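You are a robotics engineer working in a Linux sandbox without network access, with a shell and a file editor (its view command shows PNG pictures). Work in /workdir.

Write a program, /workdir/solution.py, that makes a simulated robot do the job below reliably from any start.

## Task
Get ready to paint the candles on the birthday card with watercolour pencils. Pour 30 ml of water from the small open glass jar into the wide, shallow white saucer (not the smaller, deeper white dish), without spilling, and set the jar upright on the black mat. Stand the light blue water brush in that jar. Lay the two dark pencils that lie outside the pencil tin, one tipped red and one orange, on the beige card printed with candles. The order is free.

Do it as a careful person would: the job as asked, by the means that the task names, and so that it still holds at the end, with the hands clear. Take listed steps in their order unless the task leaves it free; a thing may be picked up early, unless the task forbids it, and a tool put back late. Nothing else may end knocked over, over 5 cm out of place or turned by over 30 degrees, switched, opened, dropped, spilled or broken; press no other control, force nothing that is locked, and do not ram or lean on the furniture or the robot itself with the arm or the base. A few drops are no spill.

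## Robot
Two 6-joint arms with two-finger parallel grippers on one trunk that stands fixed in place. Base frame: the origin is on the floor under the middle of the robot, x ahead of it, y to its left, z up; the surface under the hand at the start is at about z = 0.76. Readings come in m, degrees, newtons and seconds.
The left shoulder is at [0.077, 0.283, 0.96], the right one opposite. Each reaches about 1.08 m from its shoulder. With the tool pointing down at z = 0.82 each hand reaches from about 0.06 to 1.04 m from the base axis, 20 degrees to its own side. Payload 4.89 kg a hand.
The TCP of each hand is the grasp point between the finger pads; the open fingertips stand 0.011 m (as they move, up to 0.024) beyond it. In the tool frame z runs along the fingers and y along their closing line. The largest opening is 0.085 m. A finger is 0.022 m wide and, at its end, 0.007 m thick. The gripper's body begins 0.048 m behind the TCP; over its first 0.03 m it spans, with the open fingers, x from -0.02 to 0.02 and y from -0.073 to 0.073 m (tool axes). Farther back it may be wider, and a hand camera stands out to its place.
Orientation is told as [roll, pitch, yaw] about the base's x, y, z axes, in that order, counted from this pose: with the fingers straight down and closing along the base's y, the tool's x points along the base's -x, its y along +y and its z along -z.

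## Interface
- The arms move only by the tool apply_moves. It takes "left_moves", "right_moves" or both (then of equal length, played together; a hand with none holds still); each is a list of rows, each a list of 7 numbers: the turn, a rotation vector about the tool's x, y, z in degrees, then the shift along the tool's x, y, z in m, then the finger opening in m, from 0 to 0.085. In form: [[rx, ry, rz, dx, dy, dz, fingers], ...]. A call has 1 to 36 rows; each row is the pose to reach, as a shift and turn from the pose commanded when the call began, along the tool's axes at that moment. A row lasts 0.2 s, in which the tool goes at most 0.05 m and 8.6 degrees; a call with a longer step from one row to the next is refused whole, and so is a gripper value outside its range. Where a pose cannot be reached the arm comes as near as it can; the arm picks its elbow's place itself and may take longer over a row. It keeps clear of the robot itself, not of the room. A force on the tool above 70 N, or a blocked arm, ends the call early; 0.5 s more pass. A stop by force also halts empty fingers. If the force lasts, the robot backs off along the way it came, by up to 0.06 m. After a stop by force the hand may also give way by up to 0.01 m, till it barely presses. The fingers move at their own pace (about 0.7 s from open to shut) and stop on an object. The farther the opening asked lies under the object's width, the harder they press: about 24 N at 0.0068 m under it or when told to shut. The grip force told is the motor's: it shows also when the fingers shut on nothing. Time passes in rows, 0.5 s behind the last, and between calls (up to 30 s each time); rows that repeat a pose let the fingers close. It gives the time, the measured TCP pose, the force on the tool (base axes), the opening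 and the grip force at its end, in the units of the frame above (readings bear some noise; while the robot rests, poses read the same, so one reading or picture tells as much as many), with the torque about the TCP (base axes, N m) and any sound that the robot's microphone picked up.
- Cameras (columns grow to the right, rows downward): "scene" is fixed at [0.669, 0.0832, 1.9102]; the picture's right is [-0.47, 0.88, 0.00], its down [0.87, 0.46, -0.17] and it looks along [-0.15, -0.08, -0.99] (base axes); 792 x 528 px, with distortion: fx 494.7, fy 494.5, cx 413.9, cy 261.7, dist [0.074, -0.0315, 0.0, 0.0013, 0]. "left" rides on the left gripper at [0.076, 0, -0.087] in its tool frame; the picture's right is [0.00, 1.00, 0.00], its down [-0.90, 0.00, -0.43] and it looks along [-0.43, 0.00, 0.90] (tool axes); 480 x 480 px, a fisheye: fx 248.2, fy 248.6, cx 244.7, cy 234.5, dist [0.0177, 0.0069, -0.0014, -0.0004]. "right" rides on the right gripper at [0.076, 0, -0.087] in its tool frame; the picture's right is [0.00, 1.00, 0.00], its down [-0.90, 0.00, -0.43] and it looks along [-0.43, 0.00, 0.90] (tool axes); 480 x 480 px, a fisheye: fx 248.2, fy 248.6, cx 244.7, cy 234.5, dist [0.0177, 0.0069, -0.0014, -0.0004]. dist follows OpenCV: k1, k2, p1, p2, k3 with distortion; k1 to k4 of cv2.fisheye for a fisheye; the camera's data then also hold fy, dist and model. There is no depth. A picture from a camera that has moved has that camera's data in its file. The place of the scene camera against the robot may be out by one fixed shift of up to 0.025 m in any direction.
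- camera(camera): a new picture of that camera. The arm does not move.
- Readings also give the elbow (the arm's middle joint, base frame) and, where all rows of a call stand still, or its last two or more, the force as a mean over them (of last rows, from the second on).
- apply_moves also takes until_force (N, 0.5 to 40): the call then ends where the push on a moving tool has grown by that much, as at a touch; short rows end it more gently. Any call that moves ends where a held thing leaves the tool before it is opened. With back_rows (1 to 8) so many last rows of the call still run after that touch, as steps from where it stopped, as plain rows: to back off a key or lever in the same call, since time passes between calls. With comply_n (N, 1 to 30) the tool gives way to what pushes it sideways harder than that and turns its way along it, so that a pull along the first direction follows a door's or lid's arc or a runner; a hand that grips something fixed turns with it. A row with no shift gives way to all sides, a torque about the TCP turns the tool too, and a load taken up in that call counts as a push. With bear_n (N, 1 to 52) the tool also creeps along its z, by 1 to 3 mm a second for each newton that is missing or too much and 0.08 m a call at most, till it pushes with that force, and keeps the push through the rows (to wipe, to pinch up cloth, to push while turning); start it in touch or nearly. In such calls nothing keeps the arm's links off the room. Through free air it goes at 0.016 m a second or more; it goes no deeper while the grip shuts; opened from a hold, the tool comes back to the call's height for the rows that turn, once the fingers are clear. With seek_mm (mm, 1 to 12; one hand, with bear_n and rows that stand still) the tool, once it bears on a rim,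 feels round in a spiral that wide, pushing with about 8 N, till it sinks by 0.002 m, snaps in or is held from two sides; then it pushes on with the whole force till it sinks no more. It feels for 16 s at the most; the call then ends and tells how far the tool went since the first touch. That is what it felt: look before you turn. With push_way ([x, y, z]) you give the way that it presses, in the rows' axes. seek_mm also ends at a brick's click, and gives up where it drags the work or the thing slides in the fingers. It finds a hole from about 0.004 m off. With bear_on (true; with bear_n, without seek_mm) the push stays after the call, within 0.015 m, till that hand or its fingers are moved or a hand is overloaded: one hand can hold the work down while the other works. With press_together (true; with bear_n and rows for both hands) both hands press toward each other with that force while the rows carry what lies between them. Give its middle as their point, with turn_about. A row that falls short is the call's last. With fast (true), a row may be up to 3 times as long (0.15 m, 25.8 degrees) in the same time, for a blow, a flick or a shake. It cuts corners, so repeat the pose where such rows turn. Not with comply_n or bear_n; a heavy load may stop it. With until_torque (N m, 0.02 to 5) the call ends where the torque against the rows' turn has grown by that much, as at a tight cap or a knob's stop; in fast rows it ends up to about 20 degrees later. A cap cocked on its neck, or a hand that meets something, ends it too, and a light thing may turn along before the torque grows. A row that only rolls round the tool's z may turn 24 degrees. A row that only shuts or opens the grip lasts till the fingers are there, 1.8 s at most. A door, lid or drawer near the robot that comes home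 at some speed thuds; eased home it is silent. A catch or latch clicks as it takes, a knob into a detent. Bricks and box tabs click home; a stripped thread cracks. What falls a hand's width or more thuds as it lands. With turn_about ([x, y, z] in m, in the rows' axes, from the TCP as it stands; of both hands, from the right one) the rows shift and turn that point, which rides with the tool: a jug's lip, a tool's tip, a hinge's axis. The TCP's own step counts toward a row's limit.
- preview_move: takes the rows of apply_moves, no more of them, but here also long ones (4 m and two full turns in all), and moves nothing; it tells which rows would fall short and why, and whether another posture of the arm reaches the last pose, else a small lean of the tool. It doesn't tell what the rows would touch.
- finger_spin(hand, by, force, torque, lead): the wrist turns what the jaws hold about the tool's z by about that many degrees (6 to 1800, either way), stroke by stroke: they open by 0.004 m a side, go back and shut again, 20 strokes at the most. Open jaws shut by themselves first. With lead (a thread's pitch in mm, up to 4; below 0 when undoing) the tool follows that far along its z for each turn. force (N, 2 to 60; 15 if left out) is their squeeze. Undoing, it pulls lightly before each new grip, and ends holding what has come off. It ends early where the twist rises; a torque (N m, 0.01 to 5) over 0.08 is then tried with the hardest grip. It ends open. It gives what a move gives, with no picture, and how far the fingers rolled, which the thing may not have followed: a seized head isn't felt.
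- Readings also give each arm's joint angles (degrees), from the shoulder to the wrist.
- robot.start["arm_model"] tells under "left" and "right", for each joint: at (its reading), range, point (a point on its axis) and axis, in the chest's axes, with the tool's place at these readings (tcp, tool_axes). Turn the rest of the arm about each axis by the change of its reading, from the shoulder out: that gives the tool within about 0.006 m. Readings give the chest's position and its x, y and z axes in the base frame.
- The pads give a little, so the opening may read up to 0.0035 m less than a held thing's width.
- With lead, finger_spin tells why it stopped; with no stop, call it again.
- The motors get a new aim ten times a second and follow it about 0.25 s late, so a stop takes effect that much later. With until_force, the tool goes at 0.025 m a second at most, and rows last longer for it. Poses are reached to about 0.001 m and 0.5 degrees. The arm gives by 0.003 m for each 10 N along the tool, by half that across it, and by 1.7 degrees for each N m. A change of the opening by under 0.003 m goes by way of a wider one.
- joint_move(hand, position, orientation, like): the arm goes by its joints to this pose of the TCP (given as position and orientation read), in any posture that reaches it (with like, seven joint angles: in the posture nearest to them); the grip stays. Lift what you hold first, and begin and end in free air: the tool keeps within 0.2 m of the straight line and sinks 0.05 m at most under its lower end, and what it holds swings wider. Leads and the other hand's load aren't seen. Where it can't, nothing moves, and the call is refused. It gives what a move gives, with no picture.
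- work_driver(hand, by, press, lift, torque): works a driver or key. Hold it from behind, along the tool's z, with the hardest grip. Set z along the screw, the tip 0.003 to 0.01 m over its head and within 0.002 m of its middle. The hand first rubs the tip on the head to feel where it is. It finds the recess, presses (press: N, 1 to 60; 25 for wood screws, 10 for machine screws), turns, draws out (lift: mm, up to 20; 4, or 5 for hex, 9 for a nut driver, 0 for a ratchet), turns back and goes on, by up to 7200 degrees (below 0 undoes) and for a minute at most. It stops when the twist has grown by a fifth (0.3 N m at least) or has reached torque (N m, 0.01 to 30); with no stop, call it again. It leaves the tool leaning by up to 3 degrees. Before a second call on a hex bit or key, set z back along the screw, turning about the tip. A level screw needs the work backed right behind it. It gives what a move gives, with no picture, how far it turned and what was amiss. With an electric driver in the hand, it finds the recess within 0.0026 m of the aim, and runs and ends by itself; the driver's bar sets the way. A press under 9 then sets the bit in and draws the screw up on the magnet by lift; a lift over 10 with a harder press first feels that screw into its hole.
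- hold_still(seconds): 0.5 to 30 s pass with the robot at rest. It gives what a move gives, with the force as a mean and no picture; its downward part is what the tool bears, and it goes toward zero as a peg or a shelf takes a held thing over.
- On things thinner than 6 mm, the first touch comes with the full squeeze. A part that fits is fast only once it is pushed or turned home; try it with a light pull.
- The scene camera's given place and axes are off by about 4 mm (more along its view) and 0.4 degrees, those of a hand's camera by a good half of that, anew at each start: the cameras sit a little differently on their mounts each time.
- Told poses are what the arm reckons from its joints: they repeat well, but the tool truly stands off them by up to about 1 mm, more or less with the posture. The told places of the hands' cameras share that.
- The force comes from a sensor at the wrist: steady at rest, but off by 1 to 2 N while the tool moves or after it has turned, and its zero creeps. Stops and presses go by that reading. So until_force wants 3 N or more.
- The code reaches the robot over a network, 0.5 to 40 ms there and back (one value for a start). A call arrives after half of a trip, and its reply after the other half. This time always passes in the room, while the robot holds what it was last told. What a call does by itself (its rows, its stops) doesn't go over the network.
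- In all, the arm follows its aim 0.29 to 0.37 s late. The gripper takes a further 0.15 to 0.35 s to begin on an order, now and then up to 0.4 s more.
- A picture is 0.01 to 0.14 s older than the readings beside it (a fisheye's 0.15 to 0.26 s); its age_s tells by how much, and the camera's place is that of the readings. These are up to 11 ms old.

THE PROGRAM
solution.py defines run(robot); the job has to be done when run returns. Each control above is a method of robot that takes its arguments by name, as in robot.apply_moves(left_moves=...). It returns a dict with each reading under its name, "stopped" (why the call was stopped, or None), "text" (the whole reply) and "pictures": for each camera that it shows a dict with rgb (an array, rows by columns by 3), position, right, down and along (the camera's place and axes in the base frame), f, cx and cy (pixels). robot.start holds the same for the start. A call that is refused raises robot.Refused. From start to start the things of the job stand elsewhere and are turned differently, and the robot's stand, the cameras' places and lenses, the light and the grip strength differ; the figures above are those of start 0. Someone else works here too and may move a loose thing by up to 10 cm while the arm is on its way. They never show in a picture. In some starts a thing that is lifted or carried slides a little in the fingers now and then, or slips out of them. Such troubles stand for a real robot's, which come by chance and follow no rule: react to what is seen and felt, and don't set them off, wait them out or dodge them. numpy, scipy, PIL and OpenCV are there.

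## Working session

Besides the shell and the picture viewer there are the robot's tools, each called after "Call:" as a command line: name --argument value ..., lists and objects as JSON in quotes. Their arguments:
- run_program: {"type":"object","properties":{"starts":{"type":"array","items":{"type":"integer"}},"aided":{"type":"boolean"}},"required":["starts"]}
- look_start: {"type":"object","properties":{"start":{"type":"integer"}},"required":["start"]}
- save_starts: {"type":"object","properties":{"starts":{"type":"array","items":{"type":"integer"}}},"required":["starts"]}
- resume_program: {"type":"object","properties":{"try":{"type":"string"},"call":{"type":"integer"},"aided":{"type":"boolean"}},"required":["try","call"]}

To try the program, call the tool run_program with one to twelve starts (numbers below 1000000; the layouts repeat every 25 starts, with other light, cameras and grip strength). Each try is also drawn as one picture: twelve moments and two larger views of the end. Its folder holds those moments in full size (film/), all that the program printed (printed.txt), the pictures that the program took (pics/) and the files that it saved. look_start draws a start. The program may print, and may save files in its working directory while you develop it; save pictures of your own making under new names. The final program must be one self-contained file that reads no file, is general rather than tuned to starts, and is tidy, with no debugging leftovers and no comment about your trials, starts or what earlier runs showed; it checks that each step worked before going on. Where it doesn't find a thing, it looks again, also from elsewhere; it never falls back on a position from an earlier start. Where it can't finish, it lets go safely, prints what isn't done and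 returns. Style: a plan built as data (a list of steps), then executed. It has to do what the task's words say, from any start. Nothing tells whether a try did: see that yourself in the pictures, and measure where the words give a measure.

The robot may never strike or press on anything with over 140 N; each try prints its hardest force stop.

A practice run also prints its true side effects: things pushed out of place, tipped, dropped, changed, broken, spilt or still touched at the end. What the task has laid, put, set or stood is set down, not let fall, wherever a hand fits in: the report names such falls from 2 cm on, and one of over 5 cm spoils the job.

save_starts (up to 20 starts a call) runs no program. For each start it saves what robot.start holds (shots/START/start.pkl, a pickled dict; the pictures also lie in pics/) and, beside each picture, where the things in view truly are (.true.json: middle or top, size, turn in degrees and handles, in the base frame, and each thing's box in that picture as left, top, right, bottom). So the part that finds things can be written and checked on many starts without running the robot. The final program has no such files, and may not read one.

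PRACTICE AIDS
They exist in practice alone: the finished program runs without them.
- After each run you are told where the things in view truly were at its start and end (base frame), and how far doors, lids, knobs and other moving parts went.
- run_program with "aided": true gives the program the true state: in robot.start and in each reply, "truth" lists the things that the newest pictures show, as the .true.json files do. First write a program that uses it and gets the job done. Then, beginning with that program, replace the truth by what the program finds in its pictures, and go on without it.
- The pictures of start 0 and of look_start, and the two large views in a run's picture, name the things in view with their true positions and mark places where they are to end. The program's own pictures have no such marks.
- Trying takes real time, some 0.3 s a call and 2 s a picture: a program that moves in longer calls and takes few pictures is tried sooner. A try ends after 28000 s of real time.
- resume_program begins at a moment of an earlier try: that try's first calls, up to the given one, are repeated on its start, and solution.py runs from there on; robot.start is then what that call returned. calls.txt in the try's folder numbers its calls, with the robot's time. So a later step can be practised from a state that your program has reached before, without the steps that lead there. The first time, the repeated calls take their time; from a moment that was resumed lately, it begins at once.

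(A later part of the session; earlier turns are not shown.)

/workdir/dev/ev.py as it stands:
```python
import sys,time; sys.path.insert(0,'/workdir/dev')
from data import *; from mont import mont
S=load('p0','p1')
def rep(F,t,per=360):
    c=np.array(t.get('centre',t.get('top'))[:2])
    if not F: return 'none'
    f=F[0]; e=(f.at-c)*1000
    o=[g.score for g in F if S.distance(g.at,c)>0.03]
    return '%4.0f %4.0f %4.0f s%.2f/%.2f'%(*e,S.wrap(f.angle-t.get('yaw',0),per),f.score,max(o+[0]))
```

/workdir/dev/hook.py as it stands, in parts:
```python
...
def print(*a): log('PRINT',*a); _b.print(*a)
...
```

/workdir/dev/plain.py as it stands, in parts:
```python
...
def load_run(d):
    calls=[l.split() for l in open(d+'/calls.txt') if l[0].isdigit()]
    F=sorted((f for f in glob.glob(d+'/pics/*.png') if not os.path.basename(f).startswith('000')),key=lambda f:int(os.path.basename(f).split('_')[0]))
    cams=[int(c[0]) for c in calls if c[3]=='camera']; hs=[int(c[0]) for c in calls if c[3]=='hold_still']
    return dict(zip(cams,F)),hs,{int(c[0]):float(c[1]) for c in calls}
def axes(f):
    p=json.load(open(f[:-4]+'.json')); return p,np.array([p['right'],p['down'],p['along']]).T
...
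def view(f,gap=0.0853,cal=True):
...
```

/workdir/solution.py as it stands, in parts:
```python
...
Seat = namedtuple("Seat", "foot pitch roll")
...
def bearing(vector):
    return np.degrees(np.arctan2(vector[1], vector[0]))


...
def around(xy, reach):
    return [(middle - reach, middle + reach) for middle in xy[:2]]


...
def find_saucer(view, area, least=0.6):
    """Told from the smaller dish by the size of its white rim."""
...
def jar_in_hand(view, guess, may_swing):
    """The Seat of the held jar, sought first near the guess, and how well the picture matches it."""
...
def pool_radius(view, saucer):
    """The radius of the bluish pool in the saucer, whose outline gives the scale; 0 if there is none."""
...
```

Call:
run_program --starts '[17017,18018,19019,20020,21021,22022,23023,24024,31002,32005,33008,34011]'

```text
start 17017: the program ran to its end; ended at 271 s after 175 calls; force stops 0; side effects: none; picture: runs/050_start17017/film.png
truly, at the start (base frame, m): water jar middle [0.884, 0.166, 0.788], turned -98.0 degrees; mixing saucer middle [0.516, -0.206, 0.768], turned -93.0 degrees; craft mat top [0.688, 0.237, 0.762], turned -90.0 degrees; water brush middle [0.562, 0.172, 0.769], turned -81.0 degrees; scarlet pencil middle [0.284, 0.207, 0.763], turned 104.0 degrees; birthday card middle [0.7, 0.185, 0.763], its own corners [[0.581, 0.233, 0.763], [0.607, 0.096, 0.763], [0.819, 0.136, 0.763], [0.793, 0.273, 0.763]], 100% lying open; orange pencil middle [0.222, 0.025, 0.763], turned 106.0 degrees; brush cap middle [0.5, -0.057, 0.768], turned 10.0 degrees; scrap paper middle [0.641, 0.008, 0.763], its own corners [[0.54, 0.088, 0.763], [0.527, -0.052, 0.763], [0.742, -0.071, 0.763], [0.755, 0.068, 0.763]], 100% lying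 open; sponge middle [0.51, -0.32, 0.776]; heat tool switch middle [0.76, -0.282, 0.81], slid to 0.0 (shut 0.0, open 0.012); magenta pencil middle [0.624, 0.443, 0.769], turned -119.0 degrees; violet pencil middle [0.638, 0.435, 0.769], turned -119.0 degrees; crimson pencil middle [0.631, 0.44, 0.769], turned -119.0 degrees; cherry pencil middle [0.617, 0.447, 0.769], turned -119.0 degrees; indigo pencil middle [0.645, 0.431, 0.769], turned -119.0 degrees
truly, at the end (base frame, m): water jar middle [0.526, 0.303, 0.788], turned -79.0 degrees; mixing saucer middle [0.516, -0.206, 0.768], turned -93.0 degrees; craft mat top [0.688, 0.237, 0.762], turned -90.0 degrees; water brush middle [0.518, 0.275, 0.82], turned 70.0 degrees; scarlet pencil middle [0.702, 0.17, 0.767], turned -169.0 degrees; birthday card middle [0.7, 0.189, 0.763], its own corners [[0.58, 0.236, 0.763], [0.608, 0.099, 0.763], [0.819, 0.142, 0.763], [0.792, 0.279, 0.763]], 100% lying open; orange pencil middle [0.694, 0.208, 0.767], turned -169.0 degrees; small spray bottle trigger middle [0.641, -0.53, 0.94], turned to -0.0 degrees (shut 0.0, open 20.0); paint rag middle [0.515, -0.485, 0.762], its own corners [[0.445, -0.423, 0.76], [0.444, -0.43, 0.762], [0.448, -0.429, 0.764], [0.452, -0.425, 0.765]], 27% lying open; lemon pencil middle [0.588, 0.464, 0.769], turned -119.0 degrees; yellow pencil middle [0.595, 0.459, 0.769], turned -119.0 degrees; small spray bottle middle [0.67, -0.54, 0.872], turned -20.0 degrees; sponge middle [0.51, -0.32, 0.776]; cherry pencil middle [0.617, 0.447, 0.769], turned -119.0 degrees; magenta pencil middle [0.624, 0.443, 0.769], turned -119.0 degrees; crimson pencil middle [0.631, 0.44, 0.769], turned -119.0 degrees
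truly, parts that move: heat tool switch slides from 0 (shut) to 12 (open) mm: 0 at the start, 0 to 0 on the way, 0 at the end; small spray bottle trigger turns from 0 (shut) to 20 (open) degrees: -0 at the start, -0 to -0 on the way, -0 at the end
Done; about 28 ml poured.

start 18018: the program ran to its end; ended at 316 s after 207 calls; force stops 0; side effects: none; picture: runs/050_start18018/film.png
truly, at the start (base frame, m): water jar middle [1.017, -0.006, 0.788], turned -26.0 degrees; mixing saucer middle [0.675, -0.19, 0.768], turned -90.0 degrees; craft mat top [0.838, 0.237, 0.762], turned -90.0 degrees; water brush middle [0.712, 0.172, 0.769], turned -83.0 degrees; scarlet pencil middle [0.356, 0.457, 0.763], turned -102.0 degrees; birthday card middle [0.85, 0.185, 0.763], its own corners [[0.731, 0.233, 0.763], [0.757, 0.096, 0.763], [0.969, 0.136, 0.763], [0.943, 0.273, 0.763]], 100% lying open; orange pencil middle [0.512, -0.049, 0.763], turned -143.0 degrees; sponge middle [0.66, -0.32, 0.776]; lemon pencil middle [0.738, 0.464, 0.769], turned -119.0 degrees; yellow pencil middle [0.745, 0.459, 0.769], turned -119.0 degrees; cherry pencil middle [0.767, 0.447, 0.769], turned -119.0 degrees; magenta pencil middle [0.774, 0.443, 0.769], turned -119.0 degrees; crimson pencil middle [0.781, 0.44, 0.769], turned -119.0 degrees; violet pencil middle [0.788, 0.434, 0.769], turned -119.0 degrees; indigo pencil middle [0.795, 0.431, 0.769], turned -119.0 degrees; cobalt pencil middle [0.804, 0.429, 0.769], turned -119.0 degrees
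truly, at the end (base frame, m): water jar middle [0.673, 0.291, 0.788], turned -7.0 degrees; mixing saucer middle [0.675, -0.19, 0.768], turned -90.0 degrees; craft mat top [0.838, 0.237, 0.762], turned -90.0 degrees; water brush middle [0.674, 0.262, 0.82], turned 95.0 degrees; scarlet pencil middle [0.853, 0.166, 0.767], turned -170.0 degrees; birthday card middle [0.85, 0.185, 0.763], its own corners [[0.731, 0.233, 0.763], [0.757, 0.096, 0.763], [0.969, 0.136, 0.763], [0.943, 0.273, 0.763]], 100% lying open; orange pencil middle [0.847, 0.204, 0.767], turned -169.0 degrees; paint rag middle [0.665, -0.485, 0.762], its own corners [[0.595, -0.423, 0.76], [0.594, -0.43, 0.762], [0.598, -0.429, 0.764], [0.602, -0.425, 0.765]], 27% lying open; small spray bottle trigger middle [0.791, -0.53, 0.94], turned to -0.0 degrees (shut 0.0, open 20.0); sponge middle [0.66, -0.32, 0.776]
truly, parts that move: small spray bottle trigger turns from 0 (shut) to 20 (open) degrees: -0 at the start, -0 to -0 on the way, -0 at the end; heat tool switch slides from 0 (shut) to 12 (open) mm: 0 at the start, 0 to 0 on the way, 0 at the end
Not as asked: too much water, about 33 ml, is in the saucer.

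start 19019: the program ran to its end; ended at 292 s after 198 calls; force stops 0; side effects: none; picture: runs/050_start19019/film.png
truly, at the start (base frame, m): water jar middle [0.877, 0.085, 0.788], turned -107.0 degrees; mixing saucer middle [0.446, -0.28, 0.768], turned -1.0 degrees; craft mat top [0.688, 0.137, 0.762], turned -90.0 degrees; water brush middle [0.562, 0.072, 0.769], turned -82.0 degrees; scarlet pencil middle [0.234, 0.236, 0.763], turned 78.0 degrees; birthday card middle [0.7, 0.085, 0.763], its own corners [[0.581, 0.133, 0.763], [0.607, -0.004, 0.763], [0.819, 0.036, 0.763], [0.793, 0.173, 0.763]], 100% lying open; orange pencil middle [0.364, 0.032, 0.763], turned 159.0 degrees; lemon pencil middle [0.588, 0.364, 0.769], turned -119.0 degrees; yellow pencil middle [0.595, 0.359, 0.769], turned -119.0 degrees; cherry pencil middle [0.617, 0.347, 0.769], turned -119.0 degrees; magenta pencil middle [0.624, 0.343, 0.769], turned -119.0 degrees; crimson pencil middle [0.631, 0.34, 0.769], turned -119.0 degrees; brush cap middle [0.5, -0.157, 0.768], turned 10.0 degrees; violet pencil middle [0.638, 0.335, 0.769], turned -119.0 degrees; indigo pencil middle [0.645, 0.331, 0.769], turned -119.0 degrees; cobalt pencil middle [0.654, 0.329, 0.769], turned -119.0 degrees
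truly, at the end (base frame, m): water jar middle [0.52, 0.192, 0.788], turned -87.0 degrees; mixing saucer middle [0.446, -0.28, 0.768], turned -1.0 degrees; craft mat top [0.688, 0.137, 0.762], turned -90.0 degrees; water brush middle [0.513, 0.163, 0.82], turned 82.0 degrees; scarlet pencil middle [0.704, 0.06, 0.767], turned -170.0 degrees; birthday card middle [0.7, 0.085, 0.763], its own corners [[0.581, 0.133, 0.763], [0.607, -0.004, 0.763], [0.819, 0.036, 0.763], [0.793, 0.173, 0.763]], 100% lying open; orange pencil middle [0.698, 0.105, 0.767], turned -170.0 degrees; small spray bottle trigger middle [0.641, -0.63, 0.94], turned to -0.0 degrees (shut 0.0, open 20.0); sponge middle [0.51, -0.42, 0.776]; paint rag middle [0.515, -0.585, 0.762], its own corners [[0.445, -0.523, 0.76], [0.444, -0.53, 0.762], [0.448, -0.529, 0.764], [0.451, -0.525, 0.765]], 27% lying open; pencil tin lid middle [0.575, 0.615, 0.763], turned -86.0 degrees; small spray bottle middle [0.67, -0.64, 0.872], turned -20.0 degrees; lemon pencil middle [0.588, 0.364, 0.769], turned -119.0 degrees; yellow pencil middle [0.595, 0.359, 0.769], turned -119.0 degrees; cherry pencil middle [0.617, 0.347, 0.769], turned -119.0 degrees; magenta pencil middle [0.624, 0.343, 0.769], turned -119.0 degrees
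truly, parts that move: small spray bottle trigger turns from 0 (shut) to 20 (open) degrees: -0 at the start, -0 to -0 on the way, -0 at the end; heat tool switch slides from 0 (shut) to 12 (open) mm: 0 at the start, 0 to 0 on the way, 0 at the end
Trouble: something lies in the way to the pencil
Done; about 31 ml poured.

start 20020: the program ran to its end; ended at 310 s after 206 calls; force stops 0; side effects: none; picture: runs/050_start20020/film.png
truly, at the start (base frame, m): water jar middle [1.049, 0.152, 0.788], turned -135.0 degrees; mixing saucer middle [0.725, -0.14, 0.768], turned -90.0 degrees; craft mat top [0.888, 0.287, 0.762], turned -90.0 degrees; water brush middle [0.762, 0.222, 0.769], turned -84.0 degrees; scarlet pencil middle [0.514, 0.313, 0.763], turned 4.0 degrees; birthday card middle [0.9, 0.235, 0.763], its own corners [[0.781, 0.283, 0.763], [0.807, 0.146, 0.763], [1.019, 0.186, 0.763], [0.993, 0.323, 0.763]], 100% lying open; orange pencil middle [0.55, -0.078, 0.763], turned 17.0 degrees; sponge middle [0.71, -0.27, 0.776]; brush cap middle [0.7, -0.007, 0.768], turned 10.0 degrees; paint rag middle [0.715, -0.435, 0.762], its own corners [[0.645, -0.373, 0.76], [0.644, -0.38, 0.762], [0.648, -0.379, 0.764], [0.652, -0.375, 0.765]], 27% lying open; small spray bottle trigger middle [0.841, -0.48, 0.94], turned to -0.0 degrees (shut 0.0, open 20.0); scrap paper middle [0.841, 0.058, 0.763], its own corners [[0.74, 0.137, 0.763], [0.727, -0.002, 0.763], [0.943, -0.021, 0.763], [0.955, 0.118, 0.763]], 100% lying open
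truly, at the end (base frame, m): water jar middle [0.723, 0.342, 0.788], turned -120.0 degrees; mixing saucer middle [0.725, -0.14, 0.768], turned -90.0 degrees; craft mat top [0.888, 0.287, 0.762], turned -90.0 degrees; water brush middle [0.718, 0.313, 0.82], turned 69.0 degrees; scarlet pencil middle [0.896, 0.252, 0.767], turned 11.0 degrees; birthday card middle [0.9, 0.235, 0.763], its own corners [[0.781, 0.283, 0.763], [0.807, 0.146, 0.763], [1.019, 0.186, 0.763], [0.993, 0.323, 0.763]], 100% lying open; orange pencil middle [0.904, 0.213, 0.767], turned 11.0 degrees
truly, parts that move: small spray bottle trigger turns from 0 (shut) to 20 (open) degrees: -0 at the start, -0 to -0 on the way, -0 at the end; heat tool switch slides from 0 (shut) to 12 (open) mm: 0 at the start, 0 to 0 on the way, 0 at the end
Done; about 29 ml poured.

start 21021: the program ran to its end; ended at 264 s after 168 calls; force stops 0; side effects: none; picture: runs/050_start21021/film.png
truly, at the start (base frame, m): water jar middle [0.935, -0.075, 0.788], turned 57.0 degrees; mixing saucer middle [0.625, -0.24, 0.768], turned -90.0 degrees; craft mat top [0.788, 0.187, 0.762], turned -90.0 degrees; water brush middle [0.662, 0.122, 0.769], turned -85.0 degrees; scarlet pencil middle [0.415, 0.247, 0.763], turned -71.0 degrees; birthday card middle [0.8, 0.135, 0.763], its own corners [[0.681, 0.183, 0.763], [0.707, 0.046, 0.763], [0.919, 0.086, 0.763], [0.893, 0.223, 0.763]], 100% lying open; orange pencil middle [0.343, 0.067, 0.763], turned -67.0 degrees; brush cap middle [0.6, -0.107, 0.768], turned 10.0 degrees; sponge middle [0.61, -0.37, 0.776]; scrap paper middle [0.741, -0.042, 0.763], its own corners [[0.64, 0.037, 0.763], [0.627, -0.102, 0.763], [0.842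, -0.121, 0.763], [0.855, 0.018, 0.763]], 100% lying open; yellow pencil middle [0.695, 0.409, 0.769], turned -119.0 degrees; lemon pencil middle [0.688, 0.414, 0.769], turned -119.0 degrees; heat tool switch middle [0.86, -0.332, 0.81], slid to 0.0 (shut 0.0, open 0.012); cherry pencil middle [0.717, 0.397, 0.769], turned -119.0 degrees; magenta pencil middle [0.724, 0.393, 0.769], turned -119.0 degrees; crimson pencil middle [0.731, 0.39, 0.769], turned -119.0 degrees
truly, at the end (base frame, m): water jar middle [0.627, 0.253, 0.788], turned 81.0 degrees; mixing saucer middle [0.625, -0.24, 0.768], turned -90.0 degrees; craft mat top [0.788, 0.187, 0.762], turned -90.0 degrees; water brush middle [0.626, 0.224, 0.82], turned 98.0 degrees; scarlet pencil middle [0.795, 0.151, 0.767], turned 11.0 degrees; birthday card middle [0.8, 0.135, 0.763], its own corners [[0.681, 0.183, 0.763], [0.707, 0.046, 0.763], [0.919, 0.086, 0.763], [0.893, 0.223, 0.763]], 100% lying open; orange pencil middle [0.801, 0.113, 0.767], turned 10.0 degrees; paint rag middle [0.615, -0.535, 0.762], its own corners [[0.545, -0.473, 0.76], [0.544, -0.48, 0.762], [0.548, -0.479, 0.764], [0.552, -0.475, 0.765]], 27% lying open; small spray bottle trigger middle [0.741, -0.58, 0.94], turned to -0.0 degrees (shut 0.0, open 20.0); sponge middle [0.61, -0.37, 0.776]; lemon pencil middle [0.688, 0.414, 0.769], turned -119.0 degrees; pencil tin lid middle [0.675, 0.665, 0.763], turned -86.0 degrees; yellow pencil middle [0.695, 0.409, 0.769], turned -119.0 degrees
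truly, parts that move: heat tool switch slides from 0 (shut) to 12 (open) mm: 0 at the start, 0 to 0 on the way, 0 at the end; small spray bottle trigger turns from 0 (shut) to 20 (open) degrees: -0 at the start, -0 to -0 on the way, -0 at the end
Done; about 27 ml poured.

start 22022: the program ran to its end; ended at 248 s after 156 calls; force stops 0; side effects: none; picture: runs/050_start22022/film.png
truly, at the start (base frame, m): water jar middle [0.678, -0.124, 0.788], turned -89.0 degrees; mixing saucer middle [0.575, -0.24, 0.768], turned -90.0 degrees; craft mat top [0.738, 0.187, 0.762], turned -90.0 degrees; water brush middle [0.612, 0.122, 0.769], turned -98.0 degrees; scarlet pencil middle [0.47, 0.102, 0.763], turned -68.0 degrees; birthday card middle [0.75, 0.135, 0.763], its own corners [[0.631, 0.183, 0.763], [0.657, 0.046, 0.763], [0.869, 0.086, 0.763], [0.843, 0.223, 0.763]], 100% lying open; orange pencil middle [0.404, -0.025, 0.763], turned -167.0 degrees; magenta pencil middle [0.674, 0.393, 0.769], turned -119.0 degrees; cherry pencil middle [0.667, 0.397, 0.769], turned -119.0 degrees; small spray bottle trigger middle [0.691, -0.58, 0.94], turned to -0.0 degrees (shut 0.0, open 20.0); violet pencil middle [0.688, 0.385, 0.769], turned -119.0 degrees; crimson pencil middle [0.681, 0.39, 0.769], turned -119.0 degrees; indigo pencil middle [0.695, 0.381, 0.769], turned -119.0 degrees; yellow pencil middle [0.645, 0.409, 0.769], turned -119.0 degrees; lemon pencil middle [0.638, 0.414, 0.769], turned -119.0 degrees; cobalt pencil middle [0.704, 0.379, 0.769], turned -119.0 degrees
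truly, at the end (base frame, m): water jar middle [0.575, 0.247, 0.788], turned -59.0 degrees; mixing saucer middle [0.575, -0.24, 0.768], turned -90.0 degrees; craft mat top [0.738, 0.187, 0.762], turned -90.0 degrees; water brush middle [0.571, 0.218, 0.82], turned 87.0 degrees; scarlet pencil middle [0.753, 0.116, 0.767], turned 11.0 degrees; birthday card middle [0.75, 0.135, 0.763], its own corners [[0.631, 0.183, 0.763], [0.657, 0.046, 0.763], [0.869, 0.086, 0.763], [0.843, 0.223, 0.763]], 100% lying open; orange pencil middle [0.749, 0.155, 0.767], turned -170.0 degrees; small spray bottle trigger middle [0.691, -0.58, 0.94], turned to -0.0 degrees (shut 0.0, open 20.0); paint rag middle [0.565, -0.535, 0.762], its own corners [[0.495, -0.473, 0.76], [0.494, -0.48, 0.762], [0.498, -0.479, 0.764], [0.502, -0.475, 0.765]], 27% lying open; sponge middle [0.56, -0.37, 0.776]; lemon pencil middle [0.638, 0.414, 0.769], turned -119.0 degrees; yellow pencil middle [0.645, 0.409, 0.769], turned -119.0 degrees; pencil tin lid middle [0.625, 0.665, 0.763], turned -86.0 degrees; small spray bottle middle [0.72, -0.59, 0.872], turned -20.0 degrees; cherry pencil middle [0.667, 0.397, 0.769], turned -119.0 degrees; magenta pencil middle [0.674, 0.393, 0.769], turned -119.0 degrees
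truly, parts that move: small spray bottle trigger turns from 0 (shut) to 20 (open) degrees: -0 at the start, -0 to -0 on the way, -0 at the end; heat tool switch slides from 0 (shut) to 12 (open) mm: 0 at the start, 0 to 0 on the way, 0 at the end
Done; about 30 ml poured.

start 23023: the program ran to its end; ended at 260 s after 162 calls; force stops 0; side effects: none; picture: runs/050_start23023/film.png
truly, at the start (base frame, m): water jar middle [0.968, -0.065, 0.788], turned 103.0 degrees; mixing saucer middle [0.725, -0.24, 0.768], turned -90.0 degrees; craft mat top [0.888, 0.187, 0.762], turned -90.0 degrees; water brush middle [0.762, 0.122, 0.769], turned -91.0 degrees; scarlet pencil middle [0.425, 0.229, 0.763], turned 63.0 degrees; birthday card middle [0.9, 0.135, 0.763], its own corners [[0.781, 0.183, 0.763], [0.807, 0.046, 0.763], [1.019, 0.086, 0.763], [0.993, 0.223, 0.763]], 100% lying open; orange pencil middle [0.508, 0.159, 0.763], turned -99.0 degrees; brush cap middle [0.7, -0.107, 0.768], turned 10.0 degrees; lemon pencil middle [0.788, 0.414, 0.769], turned -119.0 degrees; yellow pencil middle [0.795, 0.409, 0.769], turned -119.0 degrees; sponge middle [0.71, -0.37, 0.776]; cherry pencil middle [0.817, 0.397, 0.769], turned -119.0 degrees; magenta pencil middle [0.824, 0.393, 0.769], turned -119.0 degrees; crimson pencil middle [0.831, 0.39, 0.769], turned -119.0 degrees; violet pencil middle [0.838, 0.384, 0.769], turned -119.0 degrees; indigo pencil middle [0.845, 0.381, 0.769], turned -119.0 degrees
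truly, at the end (base frame, m): water jar middle [0.722, 0.245, 0.788], turned 123.0 degrees; mixing saucer middle [0.725, -0.24, 0.768], turned -90.0 degrees; craft mat top [0.888, 0.187, 0.762], turned -90.0 degrees; water brush middle [0.718, 0.216, 0.82], turned 93.0 degrees; scarlet pencil middle [0.896, 0.154, 0.767], turned 11.0 degrees; birthday card middle [0.9, 0.135, 0.763], its own corners [[0.781, 0.183, 0.763], [0.807, 0.046, 0.763], [1.019, 0.086, 0.763], [0.993, 0.223, 0.763]], 100% lying open; orange pencil middle [0.905, 0.115, 0.767], turned -169.0 degrees; paint rag middle [0.715, -0.535, 0.762], its own corners [[0.645, -0.473, 0.76], [0.644, -0.48, 0.762], [0.648, -0.479, 0.764], [0.652, -0.475, 0.765]], 27% lying open
truly, parts that move: heat tool switch slides from 0 (shut) to 12 (open) mm: 0 at the start, 0 to 0 on the way, 0 at the end; small spray bottle trigger turns from 0 (shut) to 20 (open) degrees: -0 at the start, -0 to -0 on the way, -0 at the end
Done; about 28 ml poured.

start 24024: the program ran to its end; ended at 269 s after 171 calls; force stops 0; side effects: none; picture: runs/050_start24024/film.png
truly, at the start (base frame, m): water jar middle [1.015, 0.12, 0.788], turned -106.0 degrees; mixing saucer middle [0.675, -0.14, 0.768], turned -90.0 degrees; craft mat top [0.838, 0.287, 0.762], turned -90.0 degrees; water brush middle [0.712, 0.222, 0.769], turned -83.0 degrees; scarlet pencil middle [0.513, 0.525, 0.763], turned -97.0 degrees; birthday card middle [0.85, 0.235, 0.763], its own corners [[0.731, 0.283, 0.763], [0.757, 0.146, 0.763], [0.969, 0.186, 0.763], [0.943, 0.323, 0.763]], 100% lying open; orange pencil middle [0.456, -0.095, 0.763], turned 64.0 degrees; brush cap middle [0.65, -0.007, 0.768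], turned 10.0 degrees; sponge middle [0.66, -0.27, 0.776]; lemon pencil middle [0.738, 0.514, 0.769], turned -119.0 degrees; yellow pencil middle [0.745, 0.509, 0.769], turned -119.0 degrees; cherry pencil middle [0.767, 0.497, 0.769], turned -119.0 degrees; magenta pencil middle [0.774, 0.493, 0.769], turned -119.0 degrees; crimson pencil middle [0.781, 0.49, 0.769], turned -119.0 degrees; violet pencil middle [0.788, 0.484, 0.769], turned -119.0 degrees; indigo pencil middle [0.795, 0.481, 0.769], turned -119.0 degrees
truly, at the end (base frame, m): water jar middle [0.683, 0.35, 0.788], turned -95.0 degrees; mixing saucer middle [0.675, -0.14, 0.768], turned -90.0 degrees; craft mat top [0.838, 0.287, 0.762], turned -90.0 degrees; water brush middle [0.678, 0.321, 0.82], turned 53.0 degrees; scarlet pencil middle [0.847, 0.254, 0.767], turned -169.0 degrees; birthday card middle [0.85, 0.235, 0.763], its own corners [[0.731, 0.283, 0.763], [0.757, 0.146, 0.763], [0.969, 0.186, 0.763], [0.943, 0.323, 0.763]], 100% lying open; orange pencil middle [0.854, 0.213, 0.767], turned 11.0 degrees; paint rag middle [0.665, -0.435, 0.762], its own corners [[0.595, -0.373, 0.76], [0.594, -0.38, 0.762], [0.598, -0.379, 0.764], [0.602, -0.375, 0.765]], 27% lying open; small spray bottle trigger middle [0.791, -0.48, 0.94], turned to -0.0 degrees (shut 0.0, open 20.0)
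truly, parts that move: small spray bottle trigger turns from 0 (shut) to 20 (open) degrees: -0 at the start, -0 to -0 on the way, -0 at the end; heat tool switch slides from 0 (shut) to 12 (open) mm: 0 at the start, 0 to 0 on the way, 0 at the end
Done; about 29 ml poured.

start 31002: the program ran to its end; ended at 275 s after 179 calls; force stops 0; side effects: none; picture: runs/050_start31002/film.png
truly, at the start (base frame, m): water jar middle [0.973, -0.041, 0.788], turned 26.0 degrees; mixing saucer middle [0.675, -0.24, 0.768], turned -90.0 degrees; craft mat top [0.838, 0.187, 0.762], turned -90.0 degrees; water brush middle [0.712, 0.122, 0.769], turned -86.0 degrees; scarlet pencil middle [0.347, 0.187, 0.763], turned 85.0 degrees; birthday card middle [0.85, 0.135, 0.763], its own corners [[0.731, 0.183, 0.763], [0.757, 0.046, 0.763], [0.969, 0.086, 0.763], [0.943, 0.223, 0.763]], 100% lying open; orange pencil middle [0.481, 0.042, 0.763], turned 52.0 degrees; sponge middle [0.66, -0.37, 0.776]; lemon pencil middle [0.738, 0.414, 0.769], turned -119.0 degrees; yellow pencil middle [0.745, 0.409, 0.769], turned -119.0 degrees; cherry pencil middle [0.767, 0.397, 0.769], turned -119.0 degrees; magenta pencil middle [0.774, 0.393, 0.769], turned -119.0 degrees; brush cap middle [0.65, -0.107, 0.768], turned 10.0 degrees; crimson pencil middle [0.781, 0.39, 0.769], turned -119.0 degrees; violet pencil middle [0.788, 0.384, 0.769], turned -119.0 degrees; small spray bottle trigger middle [0.791, -0.58, 0.94], turned to -0.0 degrees (shut 0.0, open 20.0)
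truly, at the end (base frame, m): water jar middle [0.68, 0.254, 0.788], turned 6.0 degrees; mixing saucer middle [0.675, -0.24, 0.768], turned -90.0 degrees; craft mat top [0.838, 0.187, 0.762], turned -90.0 degrees; water brush middle [0.671, 0.226, 0.82], turned 81.0 degrees; scarlet pencil middle [0.846, 0.153, 0.767], turned 11.0 degrees; birthday card middle [0.85, 0.135, 0.763], its own corners [[0.731, 0.183, 0.763], [0.757, 0.046, 0.763], [0.969, 0.086, 0.763], [0.943, 0.223, 0.763]], 100% lying open; orange pencil middle [0.854, 0.115, 0.767], turned 11.0 degrees; paint rag middle [0.665, -0.535, 0.762], its own corners [[0.595, -0.473, 0.76], [0.594, -0.48, 0.762], [0.598, -0.479, 0.764], [0.602, -0.475, 0.765]], 27% lying open; sponge middle [0.66, -0.37, 0.776]; small spray bottle trigger middle [0.791, -0.58, 0.94], turned to -0.0 degrees (shut 0.0, open 20.0)
truly, parts that move: small spray bottle trigger turns from 0 (shut) to 20 (open) degrees: -0 at the start, -0 to -0 on the way, -0 at the end; heat tool switch slides from 0 (shut) to 12 (open) mm: 0 at the start, 0 to 0 on the way, 0 at the end
Done; about 29 ml poured.

start 32005: the program ran to its end; ended at 308 s after 211 calls; force stops 0; side effects: none; picture: runs/050_start32005/film.png
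truly, at the start (base frame, m): water jar middle [0.774, -0.133, 0.788], turned -101.0 degrees; mixing saucer middle [0.625, -0.24, 0.768], turned -90.0 degrees; craft mat top [0.788, 0.187, 0.762], turned -90.0 degrees; water brush middle [0.662, 0.122, 0.769], turned -96.0 degrees; scarlet pencil middle [0.343, 0.221, 0.763], turned 158.0 degrees; birthday card middle [0.8, 0.135, 0.763], its own corners [[0.681, 0.183, 0.763], [0.707, 0.046, 0.763], [0.919, 0.086, 0.763], [0.893, 0.223, 0.763]], 100% lying open; orange pencil middle [0.341, -0.211, 0.763], turned 8.0 degrees; sponge middle [0.61, -0.37, 0.776]; lemon pencil middle [0.688, 0.414, 0.769], turned -119.0 degrees; yellow pencil middle [0.695, 0.409, 0.769], turned -119.0 degrees; cherry pencil middle [0.717, 0.397, 0.769], turned -119.0 degrees; brush cap middle [0.6, -0.107, 0.768], turned 10.0 degrees; magenta pencil middle [0.724, 0.393, 0.769], turned -119.0 degrees; crimson pencil middle [0.731, 0.39, 0.769], turned -119.0 degrees; violet pencil middle [0.738, 0.384, 0.769], turned -119.0 degrees; indigo pencil middle [0.745, 0.381, 0.769], turned -119.0 degrees
truly, at the end (base frame, m): water jar middle [0.623, 0.247, 0.788], turned -61.0 degrees; mixing saucer middle [0.625, -0.24, 0.768], turned -90.0 degrees; craft mat top [0.788, 0.187, 0.762], turned -90.0 degrees; water brush middle [0.622, 0.218, 0.82], turned 85.0 degrees; scarlet pencil middle [0.802, 0.116, 0.767], turned -170.0 degrees; birthday card middle [0.8, 0.135, 0.763], its own corners [[0.681, 0.183, 0.763], [0.707, 0.046, 0.763], [0.919, 0.086, 0.763], [0.893, 0.223, 0.763]], 100% lying open; orange pencil middle [0.798, 0.155, 0.767], turned 10.0 degrees; paint rag middle [0.615, -0.535, 0.762], its own corners [[0.545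, -0.473, 0.76], [0.544, -0.48, 0.762], [0.548, -0.479, 0.764], [0.552, -0.475, 0.765]], 27% lying open; small spray bottle trigger middle [0.741, -0.58, 0.94], turned to -0.0 degrees (shut 0.0, open 20.0); sponge middle [0.61, -0.37, 0.776]; lemon pencil middle [0.688, 0.414, 0.769], turned -119.0 degrees; pencil tin lid middle [0.675, 0.665, 0.763], turned -86.0 degrees; yellow pencil middle [0.695, 0.409, 0.769], turned -119.0 degrees
truly, parts that move: small spray bottle trigger turns from 0 (shut) to 20 (open) degrees: -0 at the start, -0 to -0 on the way, -0 at the end; heat tool switch slides from 0 (shut) to 12 (open) mm: 0 at the start, 0 to 0 on the way, 0 at the end
Done; about 28 ml poured.

start 33008: the program ran to its end; ended at 278 s after 170 calls; force stops 0; side effects: none; picture: runs/050_start33008/film.png
truly, at the start (base frame, m): water jar middle [0.72, -0.001, 0.789], turned -175.0 degrees; mixing saucer middle [0.504, -0.298, 0.768], turned 178.0 degrees; craft mat top [0.738, 0.138, 0.762], turned -90.0 degrees; water brush middle [0.612, 0.073, 0.769], turned -96.0 degrees; scarlet pencil middle [0.375, 0.459, 0.763], turned -24.0 degrees; birthday card middle [0.75, 0.085, 0.763], its own corners [[0.631, 0.134, 0.763], [0.657, -0.004, 0.763], [0.869, 0.036, 0.763], [0.843, 0.173, 0.763]], 100% lying open; orange pencil middle [0.398, -0.165, 0.763], turned -178.0 degrees; yellow pencil middle [0.645, 0.36, 0.769], turned -119.0 degrees; lemon pencil middle [0.638, 0.364, 0.769], turned -119.0 degrees; cherry pencil middle [0.667, 0.347, 0.769], turned -119.0 degrees; magenta pencil middle [0.674, 0.343, 0.769], turned -119.0 degrees; crimson pencil middle [0.681, 0.34, 0.769], turned -119.0 degrees; violet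 pencil middle [0.688, 0.335, 0.769], turned -119.0 degrees; indigo pencil middle [0.695, 0.331, 0.769], turned -119.0 degrees; cobalt pencil middle [0.704, 0.329, 0.769], turned -119.0 degrees; navy pencil middle [0.71, 0.323, 0.769], turned -119.0 degrees
truly, at the end (base frame, m): water jar middle [0.571, 0.197, 0.788], turned -161.0 degrees; mixing saucer middle [0.504, -0.298, 0.768], turned 178.0 degrees; craft mat top [0.738, 0.138, 0.762], turned -90.0 degrees; water brush middle [0.564, 0.169, 0.82], turned 75.0 degrees; scarlet pencil middle [0.746, 0.105, 0.767], turned 10.0 degrees; birthday card middle [0.75, 0.085, 0.763], its own corners [[0.631, 0.134, 0.763], [0.657, -0.004, 0.763], [0.869, 0.036, 0.763], [0.843, 0.173, 0.763]], 100% lying open; orange pencil middle [0.753, 0.067, 0.767], turned -170.0 degrees; sponge middle [0.56, -0.42, 0.776]; small spray bottle trigger middle [0.691, -0.63, 0.94], turned to -0.0 degrees (shut 0.0, open 20.0); paint rag middle [0.565, -0.585, 0.762], its own corners [[0.495, -0.523, 0.76], [0.494, -0.53, 0.762], [0.498, -0.529, 0.764], [0.502, -0.525, 0.765]], 27% lying open; pencil tin lid middle [0.625, 0.615, 0.763], turned -86.0 degrees; lemon pencil middle [0.638, 0.364, 0.769], turned -119.0 degrees; yellow pencil middle [0.645, 0.36, 0.769], turned -119.0 degrees; small spray bottle middle [0.72, -0.64, 0.872], turned -20.0 degrees; chipboard gift tag middle [0.56, 0.785, 0.761], turned -82.0 degrees; cherry pencil middle [0.667, 0.347, 0.769], turned -119.0 degrees
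truly, parts that move: small spray bottle trigger turns from 0 (shut) to 20 (open) degrees: -0 at the start, -0 to -0 on the way, -0 at the end; heat tool switch slides from 0 (shut) to 12 (open) mm: 0 at the start, 0 to 0 on the way, 0 at the end
Done; about 29 ml poured.

start 34011: the program ran to its end; ended at 291 s after 183 calls; force stops 0; side effects: none; picture: runs/050_start34011/film.png
truly, at the start (base frame, m): water jar middle [0.931, 0.132, 0.788], turned -171.0 degrees; mixing saucer middle [0.625, -0.19, 0.768], turned -90.0 degrees; craft mat top [0.788, 0.237, 0.762], turned -90.0 degrees; water brush middle [0.662, 0.172, 0.769], turned -88.0 degrees; scarlet pencil middle [0.471, 0.576, 0.763], turned 108.0 degrees; birthday card middle [0.8, 0.185, 0.763], its own corners [[0.681, 0.233, 0.763], [0.707, 0.096, 0.763], [0.919, 0.136, 0.763], [0.893, 0.273, 0.763]], 100% lying open; orange pencil middle [0.441, 0.28, 0.763], turned -1.0 degrees; lemon pencil middle [0.688, 0.464, 0.769], turned -119.0 degrees; yellow pencil middle [0.695, 0.459, 0.769], turned -119.0 degrees; cherry pencil middle [0.717, 0.447, 0.769], turned -119.0 degrees; magenta pencil middle [0.724, 0.443, 0.769], turned -119.0 degrees; brush cap middle [0.6, -0.057, 0.768], turned 10.0 degrees; crimson pencil middle [0.731, 0.44, 0.769], turned -119.0 degrees; violet pencil middle [0.738, 0.434, 0.769], turned -119.0 degrees; indigo pencil middle [0.745, 0.431, 0.769], turned -119.0 degrees; cobalt pencil middle [0.754, 0.429, 0.769], turned -119.0 degrees
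truly, at the end (base frame, m): water jar middle [0.628, 0.298, 0.788], turned 134.0 degrees; mixing saucer middle [0.625, -0.19, 0.768], turned -90.0 degrees; craft mat top [0.788, 0.237, 0.762], turned -90.0 degrees; water brush middle [0.62, 0.27, 0.82], turned 80.0 degrees; scarlet pencil middle [0.799, 0.203, 0.767], turned -169.0 degrees; birthday card middle [0.8, 0.184, 0.763], its own corners [[0.681, 0.233, 0.763], [0.707, 0.096, 0.763], [0.919, 0.136, 0.763], [0.894, 0.273, 0.763]], 100% lying open; orange pencil middle [0.803, 0.164, 0.767], turned 11.0 degrees; paint rag middle [0.615, -0.485, 0.762], its own corners [[0.545, -0.423, 0.76], [0.544, -0.43, 0.762], [0.548, -0.429, 0.764], [0.552, -0.425, 0.765]], 27% lying open; sponge middle [0.61, -0.32, 0.776]; lemon pencil middle [0.688, 0.464, 0.769], turned -119.0 degrees; yellow pencil middle [0.695, 0.459, 0.769], turned -119.0 degrees
truly, parts that move: small spray bottle trigger turns from 0 (shut) to 20 (open) degrees: -0 at the start, -0 to -0 on the way, -0 at the end; heat tool switch slides from 0 (shut) to 12 (open) mm: 0 at the start, 0 to 0 on the way, 0 at the end
Done; about 29 ml poured.
```

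```bash
cd /workdir/dev; cmp final_050.py ../solution.py && cmp ../solution.py ../runs/050_start17017/solution.py && echo "solution.py is the version that was run"; cat > t_last.py <<'E'
from plain import *
from multiprocessing import Pool
ST=[17017,18018,19019,20020,21021,22022,23023,24024,31002,32005,33008,34011]
def pose(f):
    d=os.path.dirname(f); side=f.split('_')[-1][:-4]; _,C0=axes(d+f'/000_{side}.png'); p,C=axes(f)
    Q=C@C0.T@S.TOOL_DOWN; return np.array(p['position'])-Q@[0.076,0,-0.0868],Q
def one(s):
    d=f'/workdir/runs/050_start{s}'; F,hs,T=load_run(d); N=sorted(F); groups=[]
    for a,b in zip([0]+N,N):
        if b-a>2: groups.append([])
        groups[-1].append(b)
    out=[]
    for g in groups:
        t,Q=pose(F[g[0]])
        if 0.795<t[2]<0.825 and S.bearing([-Q[2,2],Q[2,0]])<-20:
            seat=S.Seat(np.array([0.0,0,-0.022]),S.bearing([-Q[2,2],Q[2,0]]),0.); Z=[]
            for n in g:
                seat,m=S.jar_in_hand(view(F[n],0.073),seat,True); Z.append((seat.foot[2]*1000,seat.pitch,m))
            Z=np.array(Z); out.append('calls %d-%d foot z %.0f..%.0f pitch %.0f..%.0f match>=%.2f'%(g[0],g[-1],Z[:,0].max(),Z[:,0].min(),Z[:,1].min(),Z[:,1].max(),Z[:,2].min()))
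    mls=[]
    for h in hs:
        n=next(b for a,b in zip(N,N[1:]) if a>h and b-a>3); v=view(F[n]); sa=S.find_saucer(v,S.around(v.tcp,0.15))
        mls.append(round(float(np.interp(S.pool_radius(v,sa[0]),[0.032,0.0408,0.043,0.047],[0,23.5,30,41])),1) if sa else None)
    return s,'pours at',hs,mls,out
if __name__=='__main__':
    for r in Pool(2).map(one,ST): print(*r)
    F,hs,T=load_run('/workdir/runs/050_start19019')
    for n in sorted(F):
        t,Q=pose(F[n])
        if t[0]<0.42 and t[1]>-0.1: print(n,os.path.basename(F[n]),np.round(t,3),'yaw %.0f pitch %.0f'%(S.bearing(Q[:,1])-90,S.bearing([-Q[2,2],Q[2,0]])))
E
python t_last.py; ls ../runs/050_start19019/film
```

```text
solution.py is the version that was run
17017 pours at [61] [27.9] ['calls 26-94 foot z -20..-22 pitch -25..-22 match>=0.71']
18018 pours at [95] [33.2] ['calls 25-47 foot z -11..-22 pitch -42..-34 match>=0.36', 'calls 62-126 foot z -21..-22 pitch -25..-24 match>=0.69']
19019 pours at [62] [30.6] ['calls 25-93 foot z -21..-22 pitch -25..-25 match>=0.69']
20020 pours at [92] [29.3] ['calls 26-44 foot z -21..-23 pitch -36..-33 match>=0.47', 'calls 59-125 foot z -21..-22 pitch -25..-25 match>=0.77']
21021 pours at [54] [27.3] ['calls 25-87 foot z -21..-22 pitch -25..-24 match>=0.69']
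22022 pours at [44] [29.7] ['calls 25-75 foot z -19..-20 pitch -25..-24 match>=0.69']
23023 pours at [50] [27.9] ['calls 25-81 foot z -22..-23 pitch -25..-24 match>=0.66']
24024 pours at [57] [29.6] ['calls 26-90 foot z -21..-22 pitch -25..-24 match>=0.76']
31002 pours at [64] [28.9] ['calls 35-97 foot z -19..-20 pitch -26..-24 match>=0.70']
32005 pours at [97] [28.1] ['calls 25-49 foot z -42..-46 pitch -26..-24 match>=0.61', 'calls 64-130 foot z -19..-22 pitch -26..-22 match>=0.56']
33008 pours at [54] [29.2] ['calls 25-87 foot z -20..-21 pitch -26..-24 match>=0.69']
34011 pours at [69] [29.4] ['calls 36-102 foot z -20..-21 pitch -26..-25 match>=0.72']
133 159_left.png [0.362 0.037 0.913] yaw -20 pitch -0
135 161_left.png [0.363 0.031 0.834] yaw -21 pitch 0
155 183_left.png [0.23  0.234 0.914] yaw 79 pitch 0
157 186_left.png [0.234 0.237 0.834] yaw 77 pitch -0
170 200_left.png [0.225 0.202 0.913] yaw -104 pitch 0
172 202_left.png [0.225 0.201 0.834] yaw -102 pitch -0
00_0s.png
01_17s.png
02_43s.png
03_63s.png
04_82s.png
05_101s.png
06_127s.png
07_155s.png
08_186s.png
09_220s.png
10_259s.png
11_292s.png
```

```bash
cd /workdir/dev; sed -n 156,166p ../runs/050_start19019/calls.txt; cat > t_see.py <<'E'
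from t_last import *
ims=[]
for s in ST:
    F,hs,T=load_run(f'/workdir/runs/050_start{s}')
    i=cv2.resize(cv2.imread(F[max(F)])[0:400,40:440],(360,360)); cv2.putText(i,str(s),(5,20),0,0.7,(0,255,255),2); ims.append(i)
for n in (183,186,202):
    i=cv2.resize(cv2.imread(f'/workdir/runs/050_start19019/pics/{n}_left.png'),(360,360)); cv2.putText(i,f'19019 #{n}',(5,20),0,0.7,(0,255,255),2); ims.append(i)
cv2.imwrite('/workdir/v/end.png',np.vstack([np.hstack(ims[i:i+5]) for i in (0,5,10)]))
E
python t_see.py
```

```text
156 231.8 s apply_moves
157 231.8 s camera
158 233.4 s apply_moves
159 234.2 s apply_moves
160 235.8 s apply_moves
161 236.6 s apply_moves
162 237.4 s apply_moves
163 239.0 s apply_moves
164 240.4 s apply_moves
165 241.5 s apply_moves
166 245.9 s apply_moves
```

View /workdir/v/end.png

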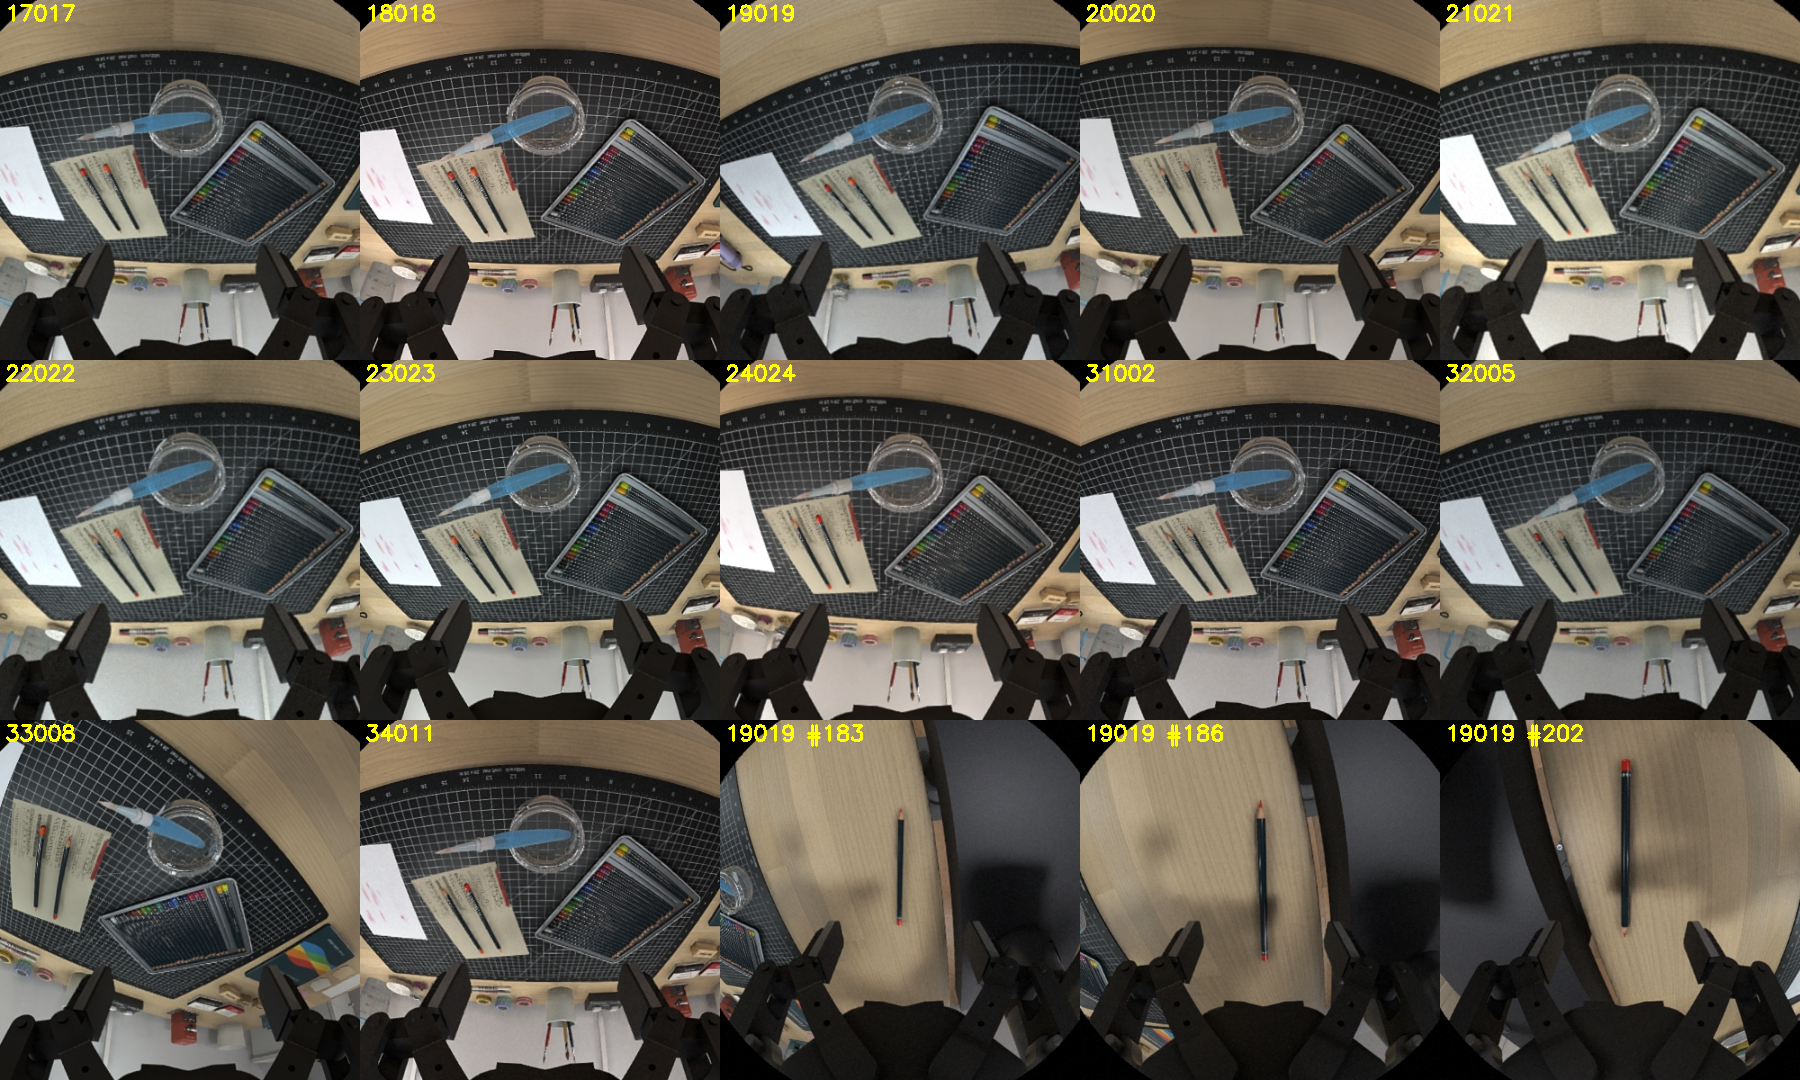

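```bash
cd /workdir; cat > solution.py <<'E'
def run(robot):
    print(robot.start.get("stopped"))
    print("\n".join(l for l in robot.start["text"].split("\n") if not l.startswith(("right", "chest"))))
E
```

```text
(no output)
```

Call:
resume_program --try "050_start19019" --call 160

```text
start 19019: the program ran to its end; ended at 236 s after 0 calls; force stops 0; side effects: none; picture: runs/051_start19019/film.png
truly, at the start (base frame, m): water jar middle [0.877, 0.085, 0.788], turned -107.0 degrees; mixing saucer middle [0.446, -0.28, 0.768], turned -1.0 degrees; craft mat top [0.688, 0.137, 0.762], turned -90.0 degrees; water brush middle [0.562, 0.072, 0.769], turned -82.0 degrees; scarlet pencil middle [0.234, 0.236, 0.763], turned 78.0 degrees; birthday card middle [0.7, 0.085, 0.763], its own corners [[0.581, 0.133, 0.763], [0.607, -0.004, 0.763], [0.819, 0.036, 0.763], [0.793, 0.173, 0.763]], 100% lying open; orange pencil middle [0.364, 0.032, 0.763], turned 159.0 degrees; lemon pencil middle [0.588, 0.364, 0.769], turned -119.0 degrees; yellow pencil middle [0.595, 0.359, 0.769], turned -119.0 degrees; cherry pencil middle [0.617, 0.347, 0.769], turned -119.0 degrees; magenta pencil middle [0.624, 0.343, 0.769], turned -119.0 degrees; crimson pencil middle [0.631, 0.34, 0.769], turned -119.0 degrees; brush cap middle [0.5, -0.157, 0.768], turned 10.0 degrees; violet pencil middle [0.638, 0.335, 0.769], turned -119.0 degrees; indigo pencil middle [0.645, 0.331, 0.769], turned -119.0 degrees; cobalt pencil middle [0.654, 0.329, 0.769], turned -119.0 degrees
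truly, at the end (base frame, m): water jar middle [0.52, 0.192, 0.788], turned -87.0 degrees; mixing saucer middle [0.446, -0.28, 0.768], turned -1.0 degrees; craft mat top [0.688, 0.137, 0.762], turned -90.0 degrees; water brush middle [0.513, 0.163, 0.82], turned 82.0 degrees; scarlet pencil middle [0.234, 0.236, 0.763], turned 78.0 degrees; birthday card middle [0.7, 0.085, 0.763], its own corners [[0.581, 0.133, 0.763], [0.607, -0.004, 0.763], [0.819, 0.036, 0.763], [0.793, 0.173, 0.763]], 100% lying open; orange pencil middle [0.698, 0.105, 0.767], turned -170.0 degrees; small spray bottle trigger middle [0.641, -0.63, 0.94], turned to -0.0 degrees (shut 0.0, open 20.0); sponge middle [0.51, -0.42, 0.776]; paint rag middle [0.515, -0.585, 0.762], its own corners [[0.445, -0.523, 0.76], [0.444, -0.53, 0.762], [0.448, -0.529, 0.764], [0.451, -0.525, 0.765]], 27% lying open; lemon pencil middle [0.588, 0.364, 0.769], turned -119.0 degrees; yellow pencil middle [0.595, 0.359, 0.769], turned -119.0 degrees; small spray bottle middle [0.67, -0.64, 0.872], turned -20.0 degrees; cherry pencil middle [0.617, 0.347, 0.769], turned -119.0 degrees; magenta pencil middle [0.624, 0.343, 0.769], turned -119.0 degrees; crimson pencil middle [0.631, 0.34, 0.769], turned -119.0 degrees
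truly, parts that move: small spray bottle trigger turns from 0 (shut) to 20 (open) degrees: -0 at the start, -0 to -0 on the way, -0 at the end; heat tool switch slides from 0 (shut) to 12 (open) mm: 0 at the start, 0 to 0 on the way, 0 at the end
None
t: 235.8
left_position: [0.234, 0.2364, 0.8208]
left_orientation: [-0.3, -0.1, 76.1]
left_force: [0.4, 0.3, 0.3]
left_wrist_torque: [-0.04, 0.05, 0.01]
left_finger_gap: 0.0235
left_grasp_force: 0.1
left_joint angles: [14.7, -19.2, 0.0, 158.9, 140.1, 90.1, 90.8]
left_elbow: [-0.0771, 0.449, 1.3609]
left hand out of reach, approached as far as the arm can: row 5 (row 5: the arm would meet the robot's body; short by 0.006 m and 0.0 degrees)
left joints allow a turn about the tool's z of: [260.0, -80.0]
```

```bash
cd /workdir; cp dev/final_050.py solution.py; cmp solution.py runs/050_start34011/solution.py && echo restored; grep -nE "open\(|pickle|truth|TRUTH|imwrite|import os|time\.sleep" solution.py; grep -n "print(" solution.py; wc -l solution.py
```

```text
restored
1360:        print(f"Trouble: {trouble}")
1389:        print(f"Not done: {step.goal}")
1391:        print(f"Not as asked: too much water, about {desk.poured:.0f} ml, is in the saucer.")
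1393:        print(f"Done; about {desk.poured:.0f} ml poured.")
1393 solution.py
```

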